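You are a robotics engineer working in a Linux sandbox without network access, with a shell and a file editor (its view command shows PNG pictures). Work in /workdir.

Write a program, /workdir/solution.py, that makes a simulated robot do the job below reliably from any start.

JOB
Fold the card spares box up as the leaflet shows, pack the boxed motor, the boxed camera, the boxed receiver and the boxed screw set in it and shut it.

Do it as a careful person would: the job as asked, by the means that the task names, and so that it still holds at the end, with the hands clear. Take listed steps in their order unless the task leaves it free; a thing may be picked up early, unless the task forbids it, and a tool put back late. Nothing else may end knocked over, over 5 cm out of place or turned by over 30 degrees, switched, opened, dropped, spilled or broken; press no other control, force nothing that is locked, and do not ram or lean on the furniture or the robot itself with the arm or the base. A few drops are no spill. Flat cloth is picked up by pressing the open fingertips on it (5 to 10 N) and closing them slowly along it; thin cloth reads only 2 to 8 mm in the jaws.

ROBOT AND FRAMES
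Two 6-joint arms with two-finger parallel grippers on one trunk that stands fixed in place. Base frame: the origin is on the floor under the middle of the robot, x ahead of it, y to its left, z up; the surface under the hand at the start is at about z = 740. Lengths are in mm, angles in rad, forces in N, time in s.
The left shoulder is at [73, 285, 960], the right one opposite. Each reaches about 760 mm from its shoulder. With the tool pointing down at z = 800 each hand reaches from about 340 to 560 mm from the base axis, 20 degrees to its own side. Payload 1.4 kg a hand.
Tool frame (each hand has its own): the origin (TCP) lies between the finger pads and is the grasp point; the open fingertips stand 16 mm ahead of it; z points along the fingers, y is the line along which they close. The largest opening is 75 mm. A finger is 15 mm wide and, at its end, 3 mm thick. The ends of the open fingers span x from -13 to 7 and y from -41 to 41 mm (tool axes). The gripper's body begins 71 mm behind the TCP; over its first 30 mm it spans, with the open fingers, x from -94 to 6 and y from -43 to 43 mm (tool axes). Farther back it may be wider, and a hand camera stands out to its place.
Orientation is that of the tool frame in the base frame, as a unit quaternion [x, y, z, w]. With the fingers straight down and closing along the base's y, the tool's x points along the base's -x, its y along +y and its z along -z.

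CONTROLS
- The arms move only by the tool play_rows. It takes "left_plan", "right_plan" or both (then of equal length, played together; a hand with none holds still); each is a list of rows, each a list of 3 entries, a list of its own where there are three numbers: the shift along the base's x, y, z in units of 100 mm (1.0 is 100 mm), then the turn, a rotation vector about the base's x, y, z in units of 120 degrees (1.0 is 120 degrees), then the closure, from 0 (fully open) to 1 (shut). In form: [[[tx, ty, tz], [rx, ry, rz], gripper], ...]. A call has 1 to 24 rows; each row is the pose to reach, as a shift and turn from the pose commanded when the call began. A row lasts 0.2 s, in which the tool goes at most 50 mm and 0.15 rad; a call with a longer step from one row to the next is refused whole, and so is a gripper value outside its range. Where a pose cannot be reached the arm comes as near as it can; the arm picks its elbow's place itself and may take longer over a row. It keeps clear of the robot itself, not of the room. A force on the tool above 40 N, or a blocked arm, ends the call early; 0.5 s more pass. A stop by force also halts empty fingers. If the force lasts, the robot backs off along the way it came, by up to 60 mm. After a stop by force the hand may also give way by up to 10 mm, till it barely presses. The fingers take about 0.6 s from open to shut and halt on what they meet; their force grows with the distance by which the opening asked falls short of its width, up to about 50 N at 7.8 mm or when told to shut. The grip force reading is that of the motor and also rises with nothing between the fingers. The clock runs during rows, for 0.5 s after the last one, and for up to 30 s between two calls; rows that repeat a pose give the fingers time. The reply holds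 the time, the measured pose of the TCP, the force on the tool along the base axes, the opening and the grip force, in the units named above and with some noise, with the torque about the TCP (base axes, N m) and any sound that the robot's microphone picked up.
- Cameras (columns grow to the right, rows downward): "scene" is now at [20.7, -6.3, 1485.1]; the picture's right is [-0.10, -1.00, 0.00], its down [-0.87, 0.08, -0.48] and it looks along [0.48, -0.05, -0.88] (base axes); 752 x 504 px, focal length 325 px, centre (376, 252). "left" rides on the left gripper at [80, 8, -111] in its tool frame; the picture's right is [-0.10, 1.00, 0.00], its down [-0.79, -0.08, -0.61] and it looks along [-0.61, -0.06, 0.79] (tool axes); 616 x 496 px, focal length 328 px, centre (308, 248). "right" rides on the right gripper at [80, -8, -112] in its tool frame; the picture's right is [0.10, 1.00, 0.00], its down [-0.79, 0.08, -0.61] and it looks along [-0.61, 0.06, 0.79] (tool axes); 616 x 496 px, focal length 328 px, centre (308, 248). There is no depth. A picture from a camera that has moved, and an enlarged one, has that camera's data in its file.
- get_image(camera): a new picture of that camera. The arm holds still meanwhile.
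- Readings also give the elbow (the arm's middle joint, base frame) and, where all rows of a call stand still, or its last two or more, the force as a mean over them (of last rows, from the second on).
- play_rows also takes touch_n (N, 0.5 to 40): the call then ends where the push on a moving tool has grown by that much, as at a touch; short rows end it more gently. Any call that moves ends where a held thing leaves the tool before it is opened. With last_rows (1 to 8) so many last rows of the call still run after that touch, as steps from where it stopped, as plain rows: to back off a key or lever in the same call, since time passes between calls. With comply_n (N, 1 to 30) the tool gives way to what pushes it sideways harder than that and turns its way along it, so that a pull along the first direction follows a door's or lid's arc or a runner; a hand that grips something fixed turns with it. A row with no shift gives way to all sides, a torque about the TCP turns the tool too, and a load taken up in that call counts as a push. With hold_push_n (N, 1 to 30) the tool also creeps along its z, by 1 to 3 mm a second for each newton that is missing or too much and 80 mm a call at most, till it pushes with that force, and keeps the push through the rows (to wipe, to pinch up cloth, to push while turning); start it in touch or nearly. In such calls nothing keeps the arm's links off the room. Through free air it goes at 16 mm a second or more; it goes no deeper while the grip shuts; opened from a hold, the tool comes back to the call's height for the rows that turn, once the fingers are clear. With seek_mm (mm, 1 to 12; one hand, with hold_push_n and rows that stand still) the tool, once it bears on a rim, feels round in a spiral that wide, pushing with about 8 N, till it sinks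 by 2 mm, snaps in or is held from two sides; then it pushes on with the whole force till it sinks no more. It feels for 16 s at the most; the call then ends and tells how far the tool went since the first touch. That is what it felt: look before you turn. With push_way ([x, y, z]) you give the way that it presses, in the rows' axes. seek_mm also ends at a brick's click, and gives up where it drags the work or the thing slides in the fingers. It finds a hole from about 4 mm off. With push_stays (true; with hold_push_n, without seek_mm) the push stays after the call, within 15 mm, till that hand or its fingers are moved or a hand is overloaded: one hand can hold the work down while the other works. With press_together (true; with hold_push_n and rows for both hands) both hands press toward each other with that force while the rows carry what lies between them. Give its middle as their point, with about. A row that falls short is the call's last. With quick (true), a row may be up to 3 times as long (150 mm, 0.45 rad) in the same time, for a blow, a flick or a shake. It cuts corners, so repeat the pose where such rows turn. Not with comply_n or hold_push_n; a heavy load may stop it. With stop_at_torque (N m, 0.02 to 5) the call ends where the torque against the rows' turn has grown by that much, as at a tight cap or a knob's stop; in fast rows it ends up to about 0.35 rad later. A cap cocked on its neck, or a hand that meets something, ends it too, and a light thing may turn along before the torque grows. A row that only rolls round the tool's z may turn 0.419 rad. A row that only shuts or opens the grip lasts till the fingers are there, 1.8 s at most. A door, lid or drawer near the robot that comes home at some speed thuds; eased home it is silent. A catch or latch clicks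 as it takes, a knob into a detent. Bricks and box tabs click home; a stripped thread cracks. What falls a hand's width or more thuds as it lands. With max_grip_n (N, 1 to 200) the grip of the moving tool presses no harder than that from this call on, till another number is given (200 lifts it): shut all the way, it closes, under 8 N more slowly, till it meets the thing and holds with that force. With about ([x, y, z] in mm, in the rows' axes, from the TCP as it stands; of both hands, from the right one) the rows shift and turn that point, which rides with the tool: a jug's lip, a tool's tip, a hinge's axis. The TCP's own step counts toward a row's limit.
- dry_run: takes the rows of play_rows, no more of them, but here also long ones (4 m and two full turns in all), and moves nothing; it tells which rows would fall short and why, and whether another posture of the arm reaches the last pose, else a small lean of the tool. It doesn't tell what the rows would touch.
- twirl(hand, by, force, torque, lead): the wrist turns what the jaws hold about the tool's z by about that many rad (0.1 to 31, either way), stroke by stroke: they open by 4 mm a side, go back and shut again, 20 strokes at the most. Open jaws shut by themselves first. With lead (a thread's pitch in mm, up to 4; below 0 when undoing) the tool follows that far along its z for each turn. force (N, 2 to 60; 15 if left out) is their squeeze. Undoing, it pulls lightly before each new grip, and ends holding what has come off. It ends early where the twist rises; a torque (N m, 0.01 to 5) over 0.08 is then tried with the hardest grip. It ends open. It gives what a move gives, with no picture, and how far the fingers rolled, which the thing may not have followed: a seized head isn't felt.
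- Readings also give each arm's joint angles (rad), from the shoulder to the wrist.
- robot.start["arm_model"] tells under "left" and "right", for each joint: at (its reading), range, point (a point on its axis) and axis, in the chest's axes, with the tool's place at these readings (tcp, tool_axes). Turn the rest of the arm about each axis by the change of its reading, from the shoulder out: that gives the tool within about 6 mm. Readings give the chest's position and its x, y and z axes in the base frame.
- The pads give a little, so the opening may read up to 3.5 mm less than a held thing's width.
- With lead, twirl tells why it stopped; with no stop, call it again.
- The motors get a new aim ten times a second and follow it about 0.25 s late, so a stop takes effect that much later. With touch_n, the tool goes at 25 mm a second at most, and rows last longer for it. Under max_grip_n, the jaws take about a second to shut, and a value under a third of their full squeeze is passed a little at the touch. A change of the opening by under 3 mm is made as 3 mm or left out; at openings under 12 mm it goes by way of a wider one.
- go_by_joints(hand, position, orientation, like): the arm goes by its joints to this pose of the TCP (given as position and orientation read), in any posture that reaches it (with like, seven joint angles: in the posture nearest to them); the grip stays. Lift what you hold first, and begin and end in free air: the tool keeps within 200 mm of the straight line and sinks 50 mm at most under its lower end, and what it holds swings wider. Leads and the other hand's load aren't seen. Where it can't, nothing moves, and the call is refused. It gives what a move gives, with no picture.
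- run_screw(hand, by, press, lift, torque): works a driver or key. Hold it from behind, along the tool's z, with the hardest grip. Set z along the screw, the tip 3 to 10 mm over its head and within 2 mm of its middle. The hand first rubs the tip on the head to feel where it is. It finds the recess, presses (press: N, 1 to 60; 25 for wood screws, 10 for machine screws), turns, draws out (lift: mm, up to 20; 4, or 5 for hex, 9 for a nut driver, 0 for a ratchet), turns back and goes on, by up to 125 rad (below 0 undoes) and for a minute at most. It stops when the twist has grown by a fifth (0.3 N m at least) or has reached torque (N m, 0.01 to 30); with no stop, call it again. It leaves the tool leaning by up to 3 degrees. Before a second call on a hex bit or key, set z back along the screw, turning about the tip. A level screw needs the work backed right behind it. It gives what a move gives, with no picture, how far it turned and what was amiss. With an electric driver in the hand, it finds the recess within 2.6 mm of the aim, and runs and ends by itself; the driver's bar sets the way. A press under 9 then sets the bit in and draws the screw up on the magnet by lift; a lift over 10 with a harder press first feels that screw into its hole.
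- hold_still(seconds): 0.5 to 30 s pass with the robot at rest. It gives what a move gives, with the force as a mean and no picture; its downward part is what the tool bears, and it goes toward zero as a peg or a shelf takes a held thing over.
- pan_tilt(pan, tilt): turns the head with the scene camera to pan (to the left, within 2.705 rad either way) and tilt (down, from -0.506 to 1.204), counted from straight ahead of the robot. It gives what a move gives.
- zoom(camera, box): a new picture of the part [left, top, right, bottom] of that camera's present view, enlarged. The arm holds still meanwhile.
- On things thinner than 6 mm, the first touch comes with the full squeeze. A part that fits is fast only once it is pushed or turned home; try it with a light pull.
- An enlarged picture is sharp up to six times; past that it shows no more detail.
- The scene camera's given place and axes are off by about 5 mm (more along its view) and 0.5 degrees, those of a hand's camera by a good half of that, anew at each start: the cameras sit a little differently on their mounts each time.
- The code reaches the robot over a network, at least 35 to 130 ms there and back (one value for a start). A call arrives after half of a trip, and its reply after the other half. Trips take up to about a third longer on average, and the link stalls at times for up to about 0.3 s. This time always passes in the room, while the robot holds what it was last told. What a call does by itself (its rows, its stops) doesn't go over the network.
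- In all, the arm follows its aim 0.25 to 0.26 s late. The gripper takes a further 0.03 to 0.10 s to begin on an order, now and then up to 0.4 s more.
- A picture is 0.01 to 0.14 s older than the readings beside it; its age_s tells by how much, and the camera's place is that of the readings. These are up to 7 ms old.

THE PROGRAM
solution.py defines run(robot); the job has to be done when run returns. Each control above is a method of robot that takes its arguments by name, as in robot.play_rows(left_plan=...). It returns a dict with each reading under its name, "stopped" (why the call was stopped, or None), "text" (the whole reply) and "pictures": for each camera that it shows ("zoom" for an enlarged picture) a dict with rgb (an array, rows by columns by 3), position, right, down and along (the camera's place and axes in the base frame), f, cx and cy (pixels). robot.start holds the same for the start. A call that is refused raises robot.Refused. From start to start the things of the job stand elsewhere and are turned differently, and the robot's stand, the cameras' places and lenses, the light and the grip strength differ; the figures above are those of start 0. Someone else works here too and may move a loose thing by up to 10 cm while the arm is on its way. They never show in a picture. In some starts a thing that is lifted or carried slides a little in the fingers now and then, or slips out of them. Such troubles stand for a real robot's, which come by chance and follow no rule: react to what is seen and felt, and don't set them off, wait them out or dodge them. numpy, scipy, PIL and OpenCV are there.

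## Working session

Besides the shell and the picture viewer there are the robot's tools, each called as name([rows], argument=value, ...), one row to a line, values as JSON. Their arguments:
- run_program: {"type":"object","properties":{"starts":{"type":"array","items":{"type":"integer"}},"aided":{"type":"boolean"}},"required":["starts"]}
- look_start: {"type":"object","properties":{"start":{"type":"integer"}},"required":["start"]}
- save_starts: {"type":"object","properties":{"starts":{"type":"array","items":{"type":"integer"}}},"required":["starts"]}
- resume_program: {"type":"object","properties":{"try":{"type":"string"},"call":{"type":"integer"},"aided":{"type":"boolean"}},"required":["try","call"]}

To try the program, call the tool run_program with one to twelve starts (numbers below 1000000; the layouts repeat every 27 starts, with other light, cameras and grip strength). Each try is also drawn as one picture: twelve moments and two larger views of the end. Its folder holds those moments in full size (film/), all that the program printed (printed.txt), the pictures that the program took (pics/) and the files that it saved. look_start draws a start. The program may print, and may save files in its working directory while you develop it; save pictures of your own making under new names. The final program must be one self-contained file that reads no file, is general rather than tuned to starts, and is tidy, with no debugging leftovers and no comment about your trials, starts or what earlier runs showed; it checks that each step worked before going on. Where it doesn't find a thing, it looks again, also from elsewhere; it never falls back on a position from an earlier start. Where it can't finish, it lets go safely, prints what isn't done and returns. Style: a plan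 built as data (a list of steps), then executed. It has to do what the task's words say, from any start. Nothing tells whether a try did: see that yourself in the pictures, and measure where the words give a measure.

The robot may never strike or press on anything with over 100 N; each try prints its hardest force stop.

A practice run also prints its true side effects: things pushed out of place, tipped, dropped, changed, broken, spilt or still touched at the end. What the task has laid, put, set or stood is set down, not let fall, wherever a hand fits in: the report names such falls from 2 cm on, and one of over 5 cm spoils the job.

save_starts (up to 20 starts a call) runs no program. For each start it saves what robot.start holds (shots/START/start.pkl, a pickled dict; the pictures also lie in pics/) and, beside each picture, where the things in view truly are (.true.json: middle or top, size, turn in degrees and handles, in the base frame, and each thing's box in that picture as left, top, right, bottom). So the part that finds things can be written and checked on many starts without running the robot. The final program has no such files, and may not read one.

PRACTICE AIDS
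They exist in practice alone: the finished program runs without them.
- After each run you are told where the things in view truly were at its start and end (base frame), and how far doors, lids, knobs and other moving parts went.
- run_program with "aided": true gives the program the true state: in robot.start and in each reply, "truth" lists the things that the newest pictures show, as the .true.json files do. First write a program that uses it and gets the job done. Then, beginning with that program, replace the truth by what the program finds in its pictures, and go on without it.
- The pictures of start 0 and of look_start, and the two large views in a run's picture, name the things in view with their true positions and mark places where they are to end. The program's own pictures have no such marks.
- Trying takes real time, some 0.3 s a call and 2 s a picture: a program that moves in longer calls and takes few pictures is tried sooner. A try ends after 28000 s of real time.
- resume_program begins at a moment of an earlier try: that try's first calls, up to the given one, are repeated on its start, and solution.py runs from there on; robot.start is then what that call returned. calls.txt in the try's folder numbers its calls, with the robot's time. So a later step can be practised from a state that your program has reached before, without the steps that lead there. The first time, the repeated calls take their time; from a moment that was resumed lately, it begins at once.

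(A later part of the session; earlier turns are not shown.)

```bash
cd /workdir; cat src/50_fold.py
```

```text
# ---------------------------------------------------------------- basic moves

SAFE_HEIGHT = TABLE + 120
FINGER_EDGE = 6.0


def contact(point, R, offset, opening, push=NO_PUSH):
    """The pose that brings the spot at offset (tool axes, from between the fingertips) to point."""
    return point - R @ np.array(offset, float), R, opening, np.array(push, float)


def lifted(pose, height):
    return pose[0] + height * Z, pose[1], pose[2]


def drawn_back(pose, distance):
    return pose[0] - distance * pose[1][:, 2], pose[1], pose[2]


def pushing(pose, push):
    return pose[0], pose[1], pose[2], np.array(push, float)


def standing(arm, point, side=None, lean=0.0, camera=None):
    """Fingers down, the hand leaning by lean degrees toward side, and toward its shoulder as far as the reach asks.

    The camera faces the shoulder, or as nearly the given way as the wrist allows.
    """
    home = (arm.base - point) * vec(1, 1, 0)
    slope = np.tan(rad(lean)) * unit(home if side is None else side)
    slope = slope + unit(home) * max(0.0, np.tan(rad(np.clip((norm(home) - 400) / 5.5, 0, 45))) - slope @ unit(home))
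    turn = 0.0 if camera is None else np.arctan2(np.cross(home, camera)[2], home @ camera)
    return frame(-Z - slope, rz(np.clip(turn, -rad(98), rad(98))) @ home)


def approach(rig, goals, height=SAFE_HEIGHT):
    """Go up, across, and down to poses in free air."""
    rig.move({hand: [lifted(rig.goal(hand), max(0.0, height - rig.goal(hand)[0][2]))] for hand in goals}, 120)
    rig.travel({hand: lifted(pose, max(0.0, height - pose[0][2])) for hand, pose in goals.items()})
    rig.travel(goals)


def press_down(rig, poses, force):
    approach(rig, {hand: lifted(pose, 20) for hand, pose in poses.items()})
    rig.move({hand: [pose] + [pushing(pose, -share * force * Z) for share in np.linspace(0.15, 1, 7)]
              for hand, pose in poses.items()}, 30)


def let_up(rig, hands, height=30.0):
    poses = {hand: rig.goal(hand) for hand in hands}
    rig.move({hand: [pose[:3], lifted(pose, height)] for hand, pose in poses.items()}, 50)


def hold_pose(box, hand, u, v, lean=22.0, turn=0.0):
    """Both open fingertips on the card, one behind the other, the hand leaning to its own side."""
    s = SIDE[hand]
    R = box.R @ rz(s * rad(turn)) @ rx(-s * rad(lean)) @ frame(-Z, s * Y)
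    return contact(box.at(u, v, CARD), R, (FINGER_EDGE, 0, 0), FULL_OPENING)


def turned_about(pose, pivot, turn):
    return pivot + expm(turn) @ (pose[0] - pivot), expm(turn) @ pose[1], *pose[2:]


# ---------------------------------------------------------------- folding

def slide_blank(work, middle, heading):
    rig, box = work.rig, work.box

    def poses(t):
        there = box.moved(box.middle + t * (middle - box.middle), box.heading + t * (heading - box.heading))
        points = {hand: there.at(40, 112 * SIDE[hand], CARD) for hand in HANDS}
        return {hand: contact(p, standing(rig.arm[hand], p, lean=12), (FINGER_EDGE, 0, 0), 3.0) for hand, p in points.items()}

    press_down(rig, poses(0), 8)
    rig.move({hand: [pushing(poses(t)[hand], 3.5 * unit(poses(t + 0.01)[hand][0] - poses(t)[hand][0]) - 8 * Z)
                     for t in np.linspace(0, 1, 8)] for hand in HANDS}, 50)
    let_up(rig, HANDS)
    park(rig)
    work.box = box.moved(middle, heading)


def prise_sides(work):
    """Get the left fingers under the left side, then bend both sides far enough that they stay off the table."""
    rig, box = work.rig, work.box
    first, second = (FINGER_EDGE, -39, 0), (FINGER_EDGE, 39, 0)

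    def fingers(point, offset, lean, yaw=0, roll=0, push=(0, 0, 0)):
        R = box.R @ rz(rad(yaw)) @ ry(rad(roll)) @ rx(-rad(lean)) @ frame(-Z, -Y)
        return contact(box.at(*point), R, offset, FULL_OPENING, box.R @ vec(*push))

    press_down(rig, {"right": hold_pose(box, "right", 35, -115, 25)}, 24)
    approach(rig, {"left": fingers((60, 150, 15), first, -10, -8)})
    push = (0, -6, 0)
    rig.move({"left": [
        fingers((60, 149, 0), first, -10, -8),
        fingers((60, 149, 0), first, -10, -8, 0, (0, 0, -2)),
        fingers((60, 142, 0), first, -10, -8, 0, (0, -2, -2)),
        fingers((60, 142, 0), first, -10, -8, 0, (0, -6, -2)),
        fingers((60, 142, 21), first, -10, -8, 0, push),
        fingers((60, 142, 21), first, -10, -8, -12, push),
        fingers((60, 142, 21), first, -10, 0, -12, push),
        fingers((-18, 142, 5), second, -10, 5, -12, push),
        fingers((-18, 141, 22), (FINGER_EDGE, 39, -17), 0, 5, 0, (0, -4, 0)),
        fingers((-18, 141, 22), (FINGER_EDGE, 39, -17), 35, 0, 0, (0, -3, 0))]}, 20)

    def arc(angle, force):
        a = rad(angle)
        point = (60, -96.5 + 238.6 * np.cos(a), 238.6 * np.sin(a))
        return fingers(point, (FINGER_EDGE, -39, -min(30, 2 * angle + 8)), np.interp(angle, (30, 68), (35, 15)),
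                       -0.25 * (angle - 6), 0, (0, -force * np.sin(a) - 0.5, force * np.cos(a)))

    rig.move({"left": [arc(a, min(1.4, a / 15)) for a in (6, 12, 20, 30, 40, 50, 60, 68)]}, 80, rest=2)
    rig.move({"left": [arc(a, max(0, a - 35) / 25) for a in (60, 50, 42, 30, 18)]}, 80)
    rig.move({"left": [drawn_back(rig.goal("left"), 60)]})

    def raised(tilt, slope, radius, opening):
        a, b = rad(tilt), rad(slope)
        tip = box.at(20, -96.5 + 193 * np.cos(a) + radius * np.cos(b), HINGE_LEVEL + 193 * np.sin(a) + radius * np.sin(b))
        return tip, box.folded("left side", slope).pinch("left side", 0, 0, -28, -1)[1], opening

    rig.travel({"left": raised(15, 32, 75, 60.0)})
    rig.move({"left": [raised(15, 32, 20, 60.0)]}, 60)
    rig.move({"left": [raised(15, 32, 20, 0.0)]}, rest=4)
    let_up(rig, ["right"], 60)
    park(rig, ["right"])
    rig.move({"left": [raised(tilt, slope, 20, 0.0) for tilt, slope in ((15, 38), (8, 45), (0, 55))]}, 60)
    work.see("laid", False)


def swing(work, hand, panel, grip, angles, down=3.0):
    """Turn a pinched panel about its crease through these angles."""
    steps = np.concatenate([np.linspace(a, b, 2 + int(abs(b - a) / 10)) for a, b in zip(angles, angles[1:])])
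    work.rig.move({hand: [(*work.box.folded(panel, a).pinch(panel, *grip), 0.0, -down * Z) for a in steps]}, 60, rest=2)


def take_hold(work, hand, panel, grip, angle, opening=30.0):
    rig = work.rig
    pose = (*work.box.folded(panel, angle).pinch(panel, *grip), opening)
    approach(rig, {hand: drawn_back(pose, 45)})
    rig.move({hand: [pose]}, 50)
    rig.move({hand: [(*pose[:2], 0.0)]}, rest=4)


def scoop(work, hand, panel, grip, width, slope=40.0):
    """Pinch a panel that stands only a little off the table: the lower finger goes under, then the upper one shuts."""
    rig, box = work.rig, work.box
    along, _, skew, side = grip
    edge = box.pinch(panel, along, width, skew, side)[0] - 2.5 * Z
    _, out, _, normal = box.folded(panel, slope).crease(panel)
    R = box.folded(panel, slope).pinch(panel, *grip)[1]
    depth = min(width - grip[1], (edge[2] - TABLE - 3) / out[2])
    lower, away = edge - depth * out, unit(out * vec(1, 1, 0))

    def jaws(back, opening):
        return lower + back * away + opening / 2 * normal, R, opening

    approach(rig, {hand: jaws(depth + 14, 34.0)})
    rig.move({hand: [jaws(0, 34.0), jaws(0, 11.0)]}, 25, rest=3)
    grip = (along, width - depth, skew, side)
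    rig.move({hand: [(*box.folded(panel, slope).pinch(panel, *grip), 0.0)]}, 20, rest=3)
    return grip


def let_go(work, hand, opening=30.0, distance=50.0):
    rig = work.rig
    pose = (*rig.goal(hand)[:2], opening)
    rig.move({hand: [rig.goal(hand)[:3], pose]}, rest=2)
    rig.move({hand: [drawn_back(pose, distance), lifted(drawn_back(pose, distance), 45)]}, 80)


def crease_hard(work, hand, panel, grip, start, end=147):
    """Card springs back by nearly half, so bend it far over, twice."""
    for angles in ((start, end), (end, 100, end)):
        swing(work, hand, panel, grip, angles)
        work.rig.robot.hold_still(seconds=10)
    swing(work, hand, panel, grip, (end, 85), 1.0)
    let_go(work, hand, 36.0)
    work.box = work.box.folded(panel, 83)


def leading_spot(R, normal, depth, opening=0.0):
    """The spot of the fingers, up to depth from their tips, that meets a face first which they push along normal."""
    corners = np.array([(x, y * (opening / 2 + 3 + 0.12 * z), -z) for z in (0, depth) for x in (6, -6 - 0.93 * z)
                        for y in (-1, 1)], float)
    lead = corners @ R.T @ normal
    weight = np.exp((lead - lead.max()) / 2.5)
    spot = weight @ corners / weight.sum()
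    return spot + R.T @ normal * (lead.max() - spot @ R.T @ normal)


def fold_ear(work, hand, end):
    rig, box, s = work.rig, work.box, SIDE[hand]
    panel, ahead = "%s %s ear" % (hand, end), 1.0 if end == "back" else -1.0
    spot = box.at(-35 * ahead, -50 * s, CARD)
    holder = standing(rig.arm[OTHER[hand]], spot, box.R @ (-s * Y), 20)
    press_down(rig, {OTHER[hand]: contact(spot, holder, (0, 0, 0), 0.0)}, 18)
    facing = 1.0 if panel == "left front ear" else -1.0

    def pose(angle, force, gap=0.0):
        middle, out, axis, normal = box.folded(panel, angle).crease(panel)
        camera = facing * box.folded(panel, min(angle, 100)).crease(panel)[1]
        side = -box.folded(panel, min(angle, 120)).crease(panel)[3] * vec(1, 1, 0) if facing > 0 else box.R @ vec(0.15, s, 0)
        R = standing(rig.arm[hand], middle + 40 * out, side, 25, camera)
        height = np.interp(angle, (0, 50, 100), (9, 14, 28))
        spot = leading_spot(R, normal, 45 - height)
        tip = middle + np.interp(angle, (60, 110), (44, 38)) * out - (CARD / 2 + gap) * normal - R @ spot
        return tip + axis * (TABLE + height - tip[2]) / axis[2], R, 0.0, force * normal

    start = min(box.folds[panel], 60)
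    approach(rig, {hand: pose(start, 0, 10)[:3]})
    rig.move({hand: [pose(a, 0.8 + a / 150) for a in np.linspace(start, 50, 5)]}, 40)
    rig.move({hand: [pose(a, 0.8 + a / 150) for a in np.linspace(50, 145, 9)]}, 60, rest=3)
    work.see(panel, False)
    rig.move({hand: [pose(a, f, gap) for a, f, gap in ((120, 1.5, 0), (95, 0.5, 0), (70, 0, 6))]}, 80)
    let_up(rig, HANDS, 60)
    work.box = work.box.folded(panel, 72)


def rolled(box, front, top, inner):
    return box.folded("front wall", front).folded("wall top", top).folded("inner wall", inner)


def raise_front(work):
    """Tip the box by its right side, put a finger under the front flap, and push the flap up and over."""
    rig, box = work.rig, work.box
    grip, angle = (15, 26, 10, 1), box.folds["right side"]

    def pin(folds, spot, depth, lean, push):
        R = box.R @ rx(-rad(lean)) @ frame(-Z, -Y)
        point = rolled(box, *folds).at(*spot, 0, "inner wall")
        edge = (FINGER_EDGE * np.cos(rad(min(sum(folds), 90))), (3 + 0.12 * depth) * min(1, sum(folds) / 45), -depth)
        return contact(point, R, edge * vec(1, np.sign(R[:, 1] @ box.R[:, 0]), 1), 0.0, box.R @ vec(*push))

    take_hold(work, "right", "right side", grip, angle)
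    held = rig.goal("right")
    rig.move({"right": [turned_about(held, box.at(270, 0, 0), box.R[:, 1] * rad(8))]}, 40)
    under = pin((11, 4, 4), (-155, 92.5), 14, 38, (0, 0, 0))
    approach(rig, {"left": (under[0] + box.R @ vec(0, 35, 8), *under[1:])})
    rig.move({"left": [under]}, 40)
    work.see("under", False)
    rig.move({"right": [turned_about(held, box.at(270, 0, 0), box.R[:, 1] * rad(1))]}, 30)
    let_go(work, "right")
    work.see("rests", False)
    hold = hold_pose(box, "right", 10, -25, 27, 10)
    approach(rig, {"right": lifted(hold, 30)})
    rig.move({"right": [lifted(hold, 12)] + [pushing(hold, -20 * share * Z) for share in np.linspace(0, 1, 8)],
              "left": [under] + [pushing(under, box.R @ vec(0, -4, 2) * share) for share in np.linspace(0.3, 1, 8)]}, 30)
    work.see("held", False)
    rig.move({"left": [pin((20, 8, 8), (-155, 92.5), 18, 38, (1.5, -4, 5)),
                       pin((35, 10, 10), (-158, 92.5), 24, 38, (3.5, -3, 4))]}, 40)
    work.see("35", False)
    rig.move({"left": [pin((50, 10, 10), (-162, 92.5), 26, 38, (5, -1.5, 2.5)),
                       pin((70, 10, 10), (-162, 72), 0, 35, (5.5, 0, 0))]}, 40)
    work.see("70", False)
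    rig.move({"left": [pin((88, 15, 15), (-162, 70), 0, 30, (8, 0, -3)),
                       pin((90, 30, 30), (-162, 70), 0, 25, (7, 0, -9))]}, 40, rest=3)
    work.see("over", False)
    rig.move({"left": [pin((75, 35, 35), (-162, 70), 0, 25, (3, 0, -5)), pin((45, 20, 20), (-162, 70), 0, 25, (0, 0, 0)),
                       pin((30, 20, 20), (-175, 80), 0, 25, (0, 0, 0))]}, 60)
    let_up(rig, HANDS, 60)
    work.box = rolled(box, 45, 20, 20)


def straighten_sides(work):
    """Push both sides upright from outside."""
    rig, box = work.rig, work.box

    def finger(hand, angle, force):
        s, panel = SIDE[hand], hand + " side"
        point = box.folded(panel, angle).at(-10, 130 * s, 0, panel)
        R = standing(rig.arm[hand], point, box.R @ (s * Y), 30)
        normal = box.folded(panel, angle).crease(panel)[3]
        return contact(point, R, leading_spot(R, normal, 10), 0.0, force * normal)

    approach(rig, {hand: finger(hand, 55, 0)[:3] for hand in HANDS})
    rig.move({hand: [finger(hand, 80, 1), finger(hand, 95, 3)] for hand in HANDS}, 25, rest=12)
    work.see("upright", False)
    rig.move({hand: [finger(hand, 62, 0)] for hand in HANDS}, 30)
    let_up(rig, HANDS, 60)
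    work.box = box.folded("left side", 85).folded("right side", 85)


def bend_front(work):
    """Push the flap upright and on over the ears, so that the wall top's creases give."""
    rig, box = work.rig, work.box

    def finger(folds, push, gap=0.0):
        R = box.R @ ry(-rad(3)) @ rx(-rad(12)) @ frame(-Z, -Y)
        far = np.sign(R[:, 1] @ box.R[:, 0])
        if sum(folds) < 85:
            point, spot = rolled(box, *folds).at(-172.4, 25, 0, "inner wall"), (0, far * (5.5 + gap), -22)
        else:
            point, spot = rolled(box, *folds).at(-151, 25, -gap, "inner wall"), (0, far * 3, 0)
        return contact(point, R, spot, 0.0, box.R @ vec(push[0], 0, push[1]))

    start = (box.folds["front wall"], box.folds["wall top"], box.folds["inner wall"])
    press_down(rig, {"right": hold_pose(box, "right", 45, -50, 30, 5)}, 20)
    approach(rig, {"left": finger(start, (0, 0), 10)[:3]})
    rig.move({"left": [finger(start, (0, 0)), finger((70, 2, 2), (2, -0.5)), finger((88, 4, 3), (5, -2)),
                       finger((90, 12, 8), (11, -5))]}, 40, rest=2)
    work.see("110", False)
    rig.move({"left": [finger((90, 25, 10), (13, -9)), finger((90, 50, 12), (8, -14))]}, 30, rest=2)
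    work.see("150", False)
    rig.move({"left": [finger((90, 75, 14), (1, -16)), finger((90, 90, 20), (-3, -17))]}, 30, rest=4)
    work.see("200", False)
    rig.move({"left": [finger((88, 75, 12), (0, -8)), finger((75, 55, 8), (1, -2)), finger((45, 40, 5), (0, 0), 5)]}, 50)
    rig.move({"left": [lifted(rig.goal("left"), 40)]})
    work.box = rolled(box, 48, 45, 8)
    work.see("free")
    work.mark("bent")


def roll_front(work):
    """Push the inner wall over with one finger, then squeeze it against the front wall till the tabs click."""
    rig, box = work.rig, work.box

    def finger(folds, radius, opening, lean, push, gap=0.0):
        R = box.R @ ry(-rad(lean)) @ rx(-rad(5)) @ frame(-Z, -Y)
        far = np.sign(R[:, 1] @ box.R[:, 0])
        spot = (0, far * (opening / 2 + np.interp(sum(folds), (170, 190), (3, 0))), 0)
        point = rolled(box, *folds).at(-128.6 - radius, 15, -gap, "inner wall")
        return contact(point, R, spot, opening, box.R @ vec(push[0], 0, push[1]))

    front, top, inner = (box.folds[panel] for panel in ("front wall", "wall top", "inner wall"))
    approach(rig, {"left": finger((front, top, inner), 29, 0, 0, (0, 0), 10)[:3]})
    rig.move({"left": [finger((front, top, inner), 29, 0, 0, (0, 0)), finger((65, top + 10, inner + 3), 29, 0, 0, (2, -2.5)),
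                       finger((88, 50, 10), 29, 20, 6, (2, -6))]}, 30, rest=2)
    work.see("150", False)
    rig.move({"left": [finger((90, 80, 15), 28, 46, 14, (0, -8))]}, 30, rest=2)
    work.see("185", False)
    rig.move({"left": [finger((90, 88, 45), 27, 36, 18, (0, -6))]}, 30, rest=2)
    work.see("225", False)
    rig.move({"left": [finger((90, 90, 68), 29, 23, 11, (0, -9))]}, 20, rest=2)
    work.see("250", False)
    rig.move({"left": [finger((90, 90, 80), 31, 16, 5, (0, -14))]}, 20, rest=2)
    work.see("260", False)
    rig.move({"left": [finger((90, 90, 90), 34, 9, 0, (0, -20))]}, 20, rest=3)
    work.see("270", False)
    rig.move({"left": [finger((90, 90, 90), 34, 9, -8, (0, -20))[:2] + (3.0, -20 * Z)]}, 20, rest=3)
    work.see("squeezed", False)
    work.mark("squeezed")
    let_go(work, "left", 60)
    park(rig, ["left"])
    let_up(rig, ["right"], 60)
    work.box = rolled(box, 90, 90, 90)
```

```bash
cd /workdir; cat src/55_lid.py; cat dev/e3.py dev/e4.py dev/x.py dev/dbg.py dev/go dev/b.sh
```

```text
def seat_tabs(work):
    rig, box = work.rig, work.box
    R = box.R @ ry(-rad(12)) @ frame(-Z, -X)
    press_down(rig, {"left": contact(box.at(-72, 0, 49), R, (0, 0, 0), FULL_OPENING)}, 22)
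    work.see("pressed", False)
    let_up(rig, ["left"], 50)


def firm_ear(work, hand):
    """Hook a back ear forward and squeeze it against its side, so that it stays clear of the back wall."""
    rig, box, s = work.rig, work.box, SIDE[hand]
    spot = box.at(-35, -50 * s, CARD)
    holder = standing(rig.arm[OTHER[hand]], spot, box.R @ (-s * Y), 25)
    press_down(rig, {OTHER[hand]: contact(spot, holder, (0, 0, 0), 0.0)}, 18)
    lean = np.clip((norm((rig.arm[hand].base - box.at(110, 96 * s, 0))[:2]) - 420) / 5, 5, 30)
    R = box.R @ ry(-rad(lean)) @ frame(-Z, -X)

    def jaws(u, opening):
        return box.at(u + 6 + 31 * np.tan(rad(lean)), 96.5 * s, 14), R, opening

    approach(rig, {hand: jaws(104, 58.0)})
    rig.move({hand: [jaws(42, 58.0)]}, 50, rest=1)
    rig.move({hand: [jaws(42, 0.0)]}, rest=15)
    work.see("ear", False)
    rig.move({hand: [jaws(42, 58.0), jaws(42, 58.0), jaws(85, 58.0)]}, 60)
    let_up(rig, HANDS, 60)
    work.box = box.folded(hand + " back ear", 88)


def handle(box, push=0.0):
    """The right hand's pose on the front wall."""
    R = box.placing("base")[0] @ rx(rad(41)) @ frame(-Z, -Y)
    return box.at(-73, -42, 17), R, 0.0, -push * Z


def take_box(work):
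    rig, box = work.rig, work.box
    pose = (*handle(box)[:2], 40.0)
    approach(rig, {"right": drawn_back(pose, 50)})
    rig.move({"right": [pose]}, 50)
    rig.move({"right": [(*pose[:2], 0.0)]}, rest=4)


def carry_box(work, middle, heading, pitch=0.0):
    box = work.box
    path = [box.moved(box.middle + t * (middle - box.middle), box.heading + t * (heading - box.heading))
            for t in np.linspace(0, 1, 5)]
    work.box = path[-1].pitched(pitch)
    work.rig.move({"right": [lifted(handle(b.pitched(2)), 3) for b in path] + [handle(work.box, 4)]}, 50, rest=2)


def take_flap(work, panel, grip, slope, width=38.0):
    """Pinch a flap with the left hand; the closing jaws bend it up to slope."""
    rig, box = work.rig, work.box
    along, radius, skew, side = grip
    start, depth = box.folds[panel], width - radius
    _, out, _, normal = box.folded(panel, slope).crease(panel)
    R = box.folded(panel, slope).pinch(panel, *grip)[1]

    def jaws(angle, opening=None, back=0.0):
        edge = box.folded(panel, angle).pinch(panel, along, width + back, skew, side)[0]
        opening = depth * np.tan(rad(slope - angle)) + CARD if opening is None else opening
        return edge - depth * out + (opening - CARD) / 2 * normal, R, opening

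    approach(rig, {"left": jaws(start, 46.0, 32)}, max(SAFE_HEIGHT, jaws(start)[0][2] + 25))
    rig.move({"left": [jaws(start, 46.0, 2)]}, 40, rest=1)
    work.see("under " + panel, False)
    midway = jaws((start + slope) / 2)
    rig.move({"left": [(*midway[:2], 34.0)]}, 30, rest=1)
    rig.move({"left": [(*midway[:2], 0.0)]}, rest=5)
    work.box = box.folded(panel, slope)


def bend(work, panel, grip, *stages):
    """Lead the pinched flap through stages of (its own angle, the back wall's, the lid's); the right hand lays the box flat."""
    box = work.box
    knots = np.array([(box.folds[panel], box.folds["back wall"], box.folds["lid"], box.pitch), *[(*s, 0) for s in stages]], float)
    steps = np.concatenate([np.linspace(a, b, 2 + int(np.abs(b - a).max() / 8)) for a, b in zip(knots, knots[1:])])
    boxes = [box.folded(panel, a).folded("back wall", b).folded("lid", c).pitched(d) for a, b, c, d in steps]
    work.rig.move({"left": [(*b.pinch(panel, *grip), 0.0, b.crease("lid")[1] - 2 * Z * (b.folds["back wall"] < 6)) for b in boxes],
                   "right": [handle(b, 5) for b in boxes]}, 70, rest=2)
    work.box = boxes[-1]


def bearing(middle, turn):
    """The heading that is turned by so many degrees from the left arm's line of reach."""
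    return np.arctan2(middle[1] - 300, middle[0] - 60) + rad(turn)


def raise_lid(work, edge=129.8):
    """With the box tipped, put a finger under the left wing; level the box and push back wall and lid upright."""
    rig, box = work.rig, work.box

    def pin(there, force, gap=0.0):
        slope = rad(there.pitch + there.folds["back wall"] + there.folds["lid"])
        R = box.R @ rz(rad(14)) @ rx(-rad(48)) @ frame(-Z, -Y)
        normal = there.crease("lid")[3]
        spot = (FINGER_EDGE, 6.5 * min(1, 2 * slope) * np.sign(R[:, 1] @ -box.R[:, 0]), -30)
        return contact(there.at(212, edge, -gap, "lid"), R, spot, 0.0, force * normal)

    def state(pitch, back, lid):
        return box.pitched(pitch).folded("back wall", back).folded("lid", lid)

    under = pin(box, 0, 14)
    approach(rig, {"left": (under[0] + 45 * box.R[:, 1], *under[1:3])}, under[0][2] + 60)
    rig.move({"left": [under]}, 40)
    work.see("under", False)
    back, lid = box.folds["back wall"], box.folds["lid"]
    stages = [(box, 0.3), (state(box.pitch / 2, back / 2 + 14, lid + 2), 2.5), (state(0, max(32, back + box.pitch), lid + 3), 2.2)]
    rig.move({"left": [pin(*stage) for stage in stages], "right": [handle(b, 5) for b, _ in stages]}, 30)
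    work.see("32", False)
    rig.move({"left": [pin(state(0, back, lid + 3), 2.0) for back in (45, 60, 75, 90)] + [pin(state(0, 90, 22), 3.0)]}, 60, rest=2)
    work.see("upright", False)
    work.peek("lid")
    rig.robot.hold_still(seconds=5)
    rig.move({"left": [pin(state(0, back, 10), force) for back, force in ((80, 1), (65, 0.5), (48, 0), (35, 0))]}, 60)
    pose = rig.goal("left")
    rig.move({"left": [(pose[0] + 45 * box.R[:, 1], *pose[1:3])]}, 80)
    work.box = state(0, 46, 8)


def fold_flap(work, panel, grip, slope, end=150):
    take_flap(work, panel, grip, slope)
    work.see("taken", False)
    bend(work, panel, grip, (80, 3, 1))
    for _ in range(2):
        bend(work, panel, grip, (100, 2, 0), (end, 2, 0))
        work.rig.robot.hold_still(seconds=10)
    work.see("far", False)
    bend(work, panel, grip, (100, 3, 1), (88, 8, 3))
    let_go(work, "left", 36.0, 24)


def shut_lid(work):
    rig, box = work.rig, work.box

    def finger(back, lid, push=(0, 0), gap=0.0):
        there = box.folded("back wall", back).folded("lid", lid)
        lean = np.interp(back + lid, (50, 115, 135, 155), (19, 35, 25, 3))
        R = box.R @ ry(-rad(lean)) @ rx(-rad(33)) @ frame(-Z, Y)
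        slope = rad(max(back + lid, 90 + lean))
        point = there.at(266.5, 30, 0, "lid") - 22 * box.R @ vec(np.cos(slope), 0, np.sin(slope)) + gap * box.R[:, 0]
        spot = (FINGER_EDGE, 3.5 * np.sign(R[:, 1] @ -box.R[:, 0]), 0)
        return contact(point, R, spot, 0.0, box.R @ vec(-push[0], 0, -push[1]))

    def guide(u, w, force=0.0):
        R = box.R @ ry(-rad(24)) @ rx(rad(38)) @ frame(-Z, -Y)
        return contact(box.at(u, -48, w), R, (0, 3 * np.sign(R[:, 1] @ box.R[:, 0]), 0), 0.0, force * box.R[:, 0])

    back, lid = box.folds["back wall"], box.folds["lid"]
    take_box(work)
    rig.move({"right": [handle(box, 4)]})
    behind = finger(back, lid, gap=14)
    approach(rig, {"left": behind[:3]}, behind[0][2] + 50)
    rig.move({"left": [finger(back, lid), finger(60, lid + 2, (1, 0)), finger(75, lid + 4, (1.5, 0)), finger(90, lid + 4, (2, 0.5)),
                       finger(90, 20, (1.2, 2))]}, 50, rest=2)
    work.see("110", False)
    let_go(work, "right", 24.0, 70)
    rig.travel({"right": guide(-85, 85)})
    rig.move({"right": [guide(-62, 62), guide(-58, 42)]}, 40, rest=1)
    work.see("free", False)
    rig.move({"left": [finger(*stage) for stage in ((90, 30, (1, 3)), (90, 44, (1, 3)), (90, 58, (0.8, 2.2)), (90, 67, (0.6, 2)))]}, 40, rest=2)
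    work.see("157", False)
    work.mark("low")
    for stage in ((88, 75, (0.3, 3)), (87, 81, (0.3, 4)), (87, 85, (0.3, 4))):
        rig.move({"left": [finger(*stage)]}, 20, rest=3)
        work.see("total %d" % sum(stage[:2]), False)
    rig.move({"right": [guide(-70, 62), guide(-95, 85)]}, 40)
    work.see("out", False)
    work.mark("in")
    for stage in ((90, 87, (0.5, 4)), (90, 90, (1, 7)), (90, 90, (1, 12)), (90, 90, (1, 18))):
        rig.move({"left": [finger(*stage)]}, 20, rest=3)
        work.see("total %d" % sum(stage[:2]), False)
    work.mark("home")
    let_up(rig, ["left"], 80)
    work.box = box.folded("back wall", 90).folded("lid", 90)


# ---------------------------------------------------------------- packing

# Part: (length, width, height), and its place in the box.
PARTS = {
    "boxed motor": ((44, 44, 30), (-26, 38)),
    "boxed camera": ((52, 38, 28), (-28, -36)),
    "boxed receiver": ((54, 34, 20), (30, 38)),
    "boxed screw set": ((48, 34, 22), (30, -36)),
}


def pack(work, name):
    rig, box = work.rig, work.box
    (_, width, height), place = PARTS[name]
    foot, yaw = work.find_part(name)

    def jaws(point, heading, opening):
        return point + 9 * Z, rz(heading) @ rx(rad(25)) @ frame(-Z, -Y), opening

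    there, low = jaws(foot, yaw, width + 24.0), jaws(box.at(*place, CARD - 2), box.heading, 0.0)
    approach(rig, {"right": lifted(there, 40)}, TABLE + 90)
    rig.move({"right": [there]}, 40)
    rig.move({"right": [(*there[:2], 0.0)]}, rest=7, max_grip_n=18)
    work.see("gripped", False)
    rig.move({"right": [lifted((*there[:2], 0.0), 56), lifted(low, 59)]}, 100, rest=1)
    rig.move({"right": [low]}, 35, rest=1)
    work.see("placed", False)
    rig.move({"right": [(*low[:2], width + 12.0)]}, rest=3, max_grip_n=200)
    rig.move({"right": [lifted((*low[:2], width + 12.0), 70)]}, 80)
def experiment(rig, st):
    ONLY[:] = ['back wall', 'lid', 'wing', 'tuck']
    w = Work(rig, st)
    shut_lid(w); park(rig); w.see('shut'); rig.robot.hold_still(seconds=20); w.see('shut', True, (-60, 60), 50); w.peek('tuck'); w.mark('shut')
def experiment(rig, st):
    ONLY[:] = ['back wall', 'lid', 'wing', 'tuck']
    w = Work(rig, st)
    def look(tag, panel): park(rig, ['left']); w.see(tag); w.peek(panel); w.peek('back wall'); w.mark(tag)
    def lift(): return max(0, 14 - w.box.folds['back wall'] - .6 * w.box.folds['lid']) * .46
    let_go(w, 'right', 40, 30); w.see(); take_box(w); carry_box(w, vec(318, 85), rad(52)); w.see('placed'); w.peek('lid')
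    fold_flap(w, 'tuck', (52, 20, -22, -1), 25); w.expect(tuck=88); look('tuck', 'tuck')
    carry_box(w, vec(312, 250), rad(-8), lift()); w.see('placed')
    fold_flap(w, 'right wing', (8, 20, 20, 1), 50); look('rwing', 'right wing')
    carry_box(w, vec(338, 104), rad(-18), lift()); w.see('placed')
    fold_flap(w, 'left wing', (-8, 20, -24, -1), 50); look('lwing', 'left wing'); w.peek('tuck')
    carry_box(w, vec(350, 80), rad(-4), 12); w.see('placed')
    raise_lid(w, 93.2); park(rig, ['left']); carry_box(w, vec(362, 110), rad(0)); let_go(w, 'right', 40); park(rig); look('open', 'lid')
    for name in ('boxed receiver', 'boxed motor', 'boxed screw set', 'boxed camera'): pack(w, name)
    park(rig); look('packed', 'lid')
    shut_lid(w); park(rig); w.see('shut'); rig.robot.hold_still(seconds=10); w.see('shut'); w.mark('shut')
SMOKE = False
class Work:
    """dev stand-in: state from truth"""
    def __init__(s, rig, st):
        s.rig = rig; s.box = Box(st['middle'], st['angle'], st.get('folds')); s.off = st.get('off'); s.hands = HANDS
        if s.off is None: s.off = st['middle'] - vec(364, 94)
    def mark(s, tag): mark(s.rig, tag, middle=s.box.middle, angle=s.box.heading, folds=s.box.folds, off=s.off)
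    def loc(s, h):
        p, R = s.rig.arm[h].pose(); b = s.box; z = b.R.T @ R[:, 2]
        return '%s %s l%.0f,%.0f o%.1f g%.0f F%s' % (h[0].upper(), b.R.T @ (p - b.at(0, 0, 0)), deg(np.arctan2(-z[0], -z[2])), deg(np.arctan2(-z[1], -z[2])), s.rig.arm[h].width, s.rig.arm[h].__dict__.get('grip', 0), np.round(b.R.T @ s.rig.arm[h].force).astype(int))
    def see(s, tag='', update=True, u=(-100, 250), h=130):
        c = s.rig.overview([s.box.at(a, v, w) for a in u for v in (-125, 125) for w in (0, h)])
        T = SPY.T
        if SMOKE: return c
        if update and T.get('card spares box', {}).get('n') == SPY.n:
            b = T['card spares box']; folds = dict(s.box.folds)
            for k, t in T.items():
                if 'now' in t and t['n'] == SPY.n: folds[k.replace('lid wing', 'wing').replace('lid flap', 'tuck').replace('lid tuck', 'tuck')] = t['now']
            hd = rad(b['yaw'] + 90); pitch = deg(np.arcsin(np.clip((b['centre'][2] - 741.3) / 78, -1, 1))); pitch = max(pitch, 0) if b['tilt'] else 0
            s.box = Box(vec(*b['centre'][:2]) + s.off + 78 * (1 - np.cos(rad(pitch))) * vec(np.cos(hd), np.sin(hd)), hd, folds, pitch)
        dbg(); SPY.show(tag); _OUT[-1] += ' | ' + ' '.join(s.loc(h) for h in s.hands if s.rig.arm[h].pose()[0][2] < 960)
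        return c
    def expect(s, **folds):
        s.box = Box(s.box.middle, s.box.heading, {**s.box.folds, **{k.replace('_', ' '): v for k, v in folds.items()}})
    def peek(s, panel):
        m, out, axis, n = s.box.crease(panel)
        s.rig.overview([m + 20 * out + d for d in (20 * X, -20 * X)])
        for k, t in SPY.T.items():
            if not SMOKE and t['n'] == SPY.n and 'now' in t and ('wing' in k or 'flap' in k or k in ('lid', 'back wall')):
                dbg('   ', k, t['now']); s.box = s.box.folded(k.replace('lid wing', 'wing').replace('lid flap', 'tuck').replace('lid tuck', 'tuck'), t['now'])
    def find_part(s, name):
        s.rig.overview([vec(337, -191, 744) + d for d in (70 * X, -70 * X)])
        t = SPY.T.get(name) or dict(centre=[337, -191], yaw=-90)
        return vec(*(vec(*t['centre'][:2]) + s.off), 744), rad(t['yaw'] + 90)
# ---- dev only
import pickle, base64, zlib, time, traceback
np.set_printoptions(suppress=True, precision=1, linewidth=200)
_OUT = []; ONLY = []
def dbg(*a):
    _OUT.append(' '.join('%.2f' % x if isinstance(x, float) else str(x) for x in a))
class Spy:
    """wraps robot: logs calls, keeps truth"""
    def __init__(s, robot, n0=0):
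        s._r = robot; s.start = robot.start; s.Refused = robot.Refused; s.n = n0; s.log = []; s.T = {}; s.cams = []; s.states = {}
        s._truth(robot.start)
    def _truth(s, r):
        t = r.get('truth') or []
        for a in (t['things'] if isinstance(t, dict) else t): s.T[a['name'].replace('card spares box ', '')] = dict(a, n=s.n)
    def __getattr__(s, name):
        f = getattr(s._r, name)
        def call(**kw):
            r = f(**kw); s.n += 1; s._truth(r)
            extra = [l for l in r['text'].split('\n') if l and not l.startswith(('t:', 'left_', 'right_', 'chest', 'head', 'left joints', 'right joints', 'stops so far'))]
            if extra and name not in ('get_image', 'zoom'): dbg('  #', s.n, ' | '.join(extra)[:260])
            s.log.append(dict({k: v for k, v in r.items() if k not in ('pictures', 'text')}, n=s.n, name=name))
            return r
        return call
    def show(s, tag=''):
        b = s.T.get('card spares box')
        if not b: return
        ab = {'inner wall': 'in', 'wall top': 'top', 'front wall': 'F', 'back wall': 'B', 'left side': 'L', 'right side': 'R', 'lid': 'lid'}
        dbg(s.n, tag, '| box', '%d,%d,%d %d %d' % (*b['centre'], b['yaw'], b['tilt']), '' if b['n'] == s.n else '(old)', ' '.join(('%s=%.1f' if ONLY else '%s=%.0f') % (ab.get(k) or ''.join(w[0] for w in k.split()), t['now']) for k, t in sorted(s.T.items()) if 'now' in t and t['n'] == s.n and abs(t['now']) > .5 and (not ONLY or any(o in k for o in ONLY))))
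def _wrap(name):
    f = getattr(Rig, name)
    def g(self, *a, **k):
        c = f(self, *a, **k)
        SPY.cams.append(dict(n=SPY.n, p=c.p, R=c.R, f=c.f, centre=c.centre, T=dict(SPY.T), kind=a[0] if name == 'look' else 'scene', q={h: self.arm[h].q for h in HANDS}, width={h: self.arm[h].width for h in HANDS}, error={h: self.arm[h].error for h in HANDS}, goal={h: self.arm[h].goal for h in HANDS}, force={h: self.arm[h].force for h in HANDS}))
        return c
    setattr(Rig, name, g)
_wrap('look'); _wrap('overview')
def mark(rig, tag, **extra):
    SPY.states[tag] = dict(n=SPY.n, arms={h: pickle.loads(pickle.dumps(rig.arm[h].__dict__)) for h in HANDS}, scene=(rig.scene.p, rig.scene.R, rig.scene.f, rig.scene.centre), extra=pickle.loads(pickle.dumps(extra)))
    dbg('MARK', tag, 'call', SPY.n)
def begin(robot):
    global SPY
    if STATE is None:
        SPY = Spy(robot); return Rig(SPY), None
    st = pickle.loads(zlib.decompress(base64.b64decode(STATE)))
    SPY = Spy(robot, st['n']); rig = Rig.__new__(Rig); rig.robot = SPY; rig.heard = []; rig.arm = {}
    for h in HANDS:
        rig.arm[h] = Arm.__new__(Arm); rig.arm[h].__dict__.update(dict(dict(strained=st['arms'][h]['goal'], push=NO_PUSH, astray=True), **st['arms'][h]))
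    rig.scene = Camera(np.zeros((504, 752, 3), np.uint8), *st['scene'])
    return rig, st['extra']
def run(robot):
    rig, st = begin(robot)
    try: experiment(rig, st)
    except Exception: dbg(traceback.format_exc()); print('EXC')
    pickle.dump(dict(log=SPY.log, cams=SPY.cams, states=SPY.states), open('log.pkl', 'wb'))
    open('out.txt', 'w').write('\n'.join(l for l in _OUT if l) + '\n')
#!/bin/bash
# go EXP [RUN TAG]: build with Ex helper and smoke test
cd /workdir; cat dev/x.py $1 > /tmp/e.py; dev/b.sh /tmp/e.py $2 $3 && python3 dev/smoke.py
#!/bin/bash
# b.sh EXP.py [RUN TAG]
cd /workdir
{ cat src/*.py dev/dbg.py
if [ -n "$2" ]; then python3 -c "
import pickle,zlib,base64,glob,sys
r=sorted(glob.glob('runs/$2*'))[-1]
s=pickle.load(open(r+'/log.pkl','rb'))['states']['$3']
print('STATE = %r'%base64.b64encode(zlib.compress(pickle.dumps(s))).decode()); print('resume',r[5:],s['n'],file=sys.stderr)"
else echo "STATE = None"; fi
cat $1; } > solution.py
python3 -c "import solution"
```

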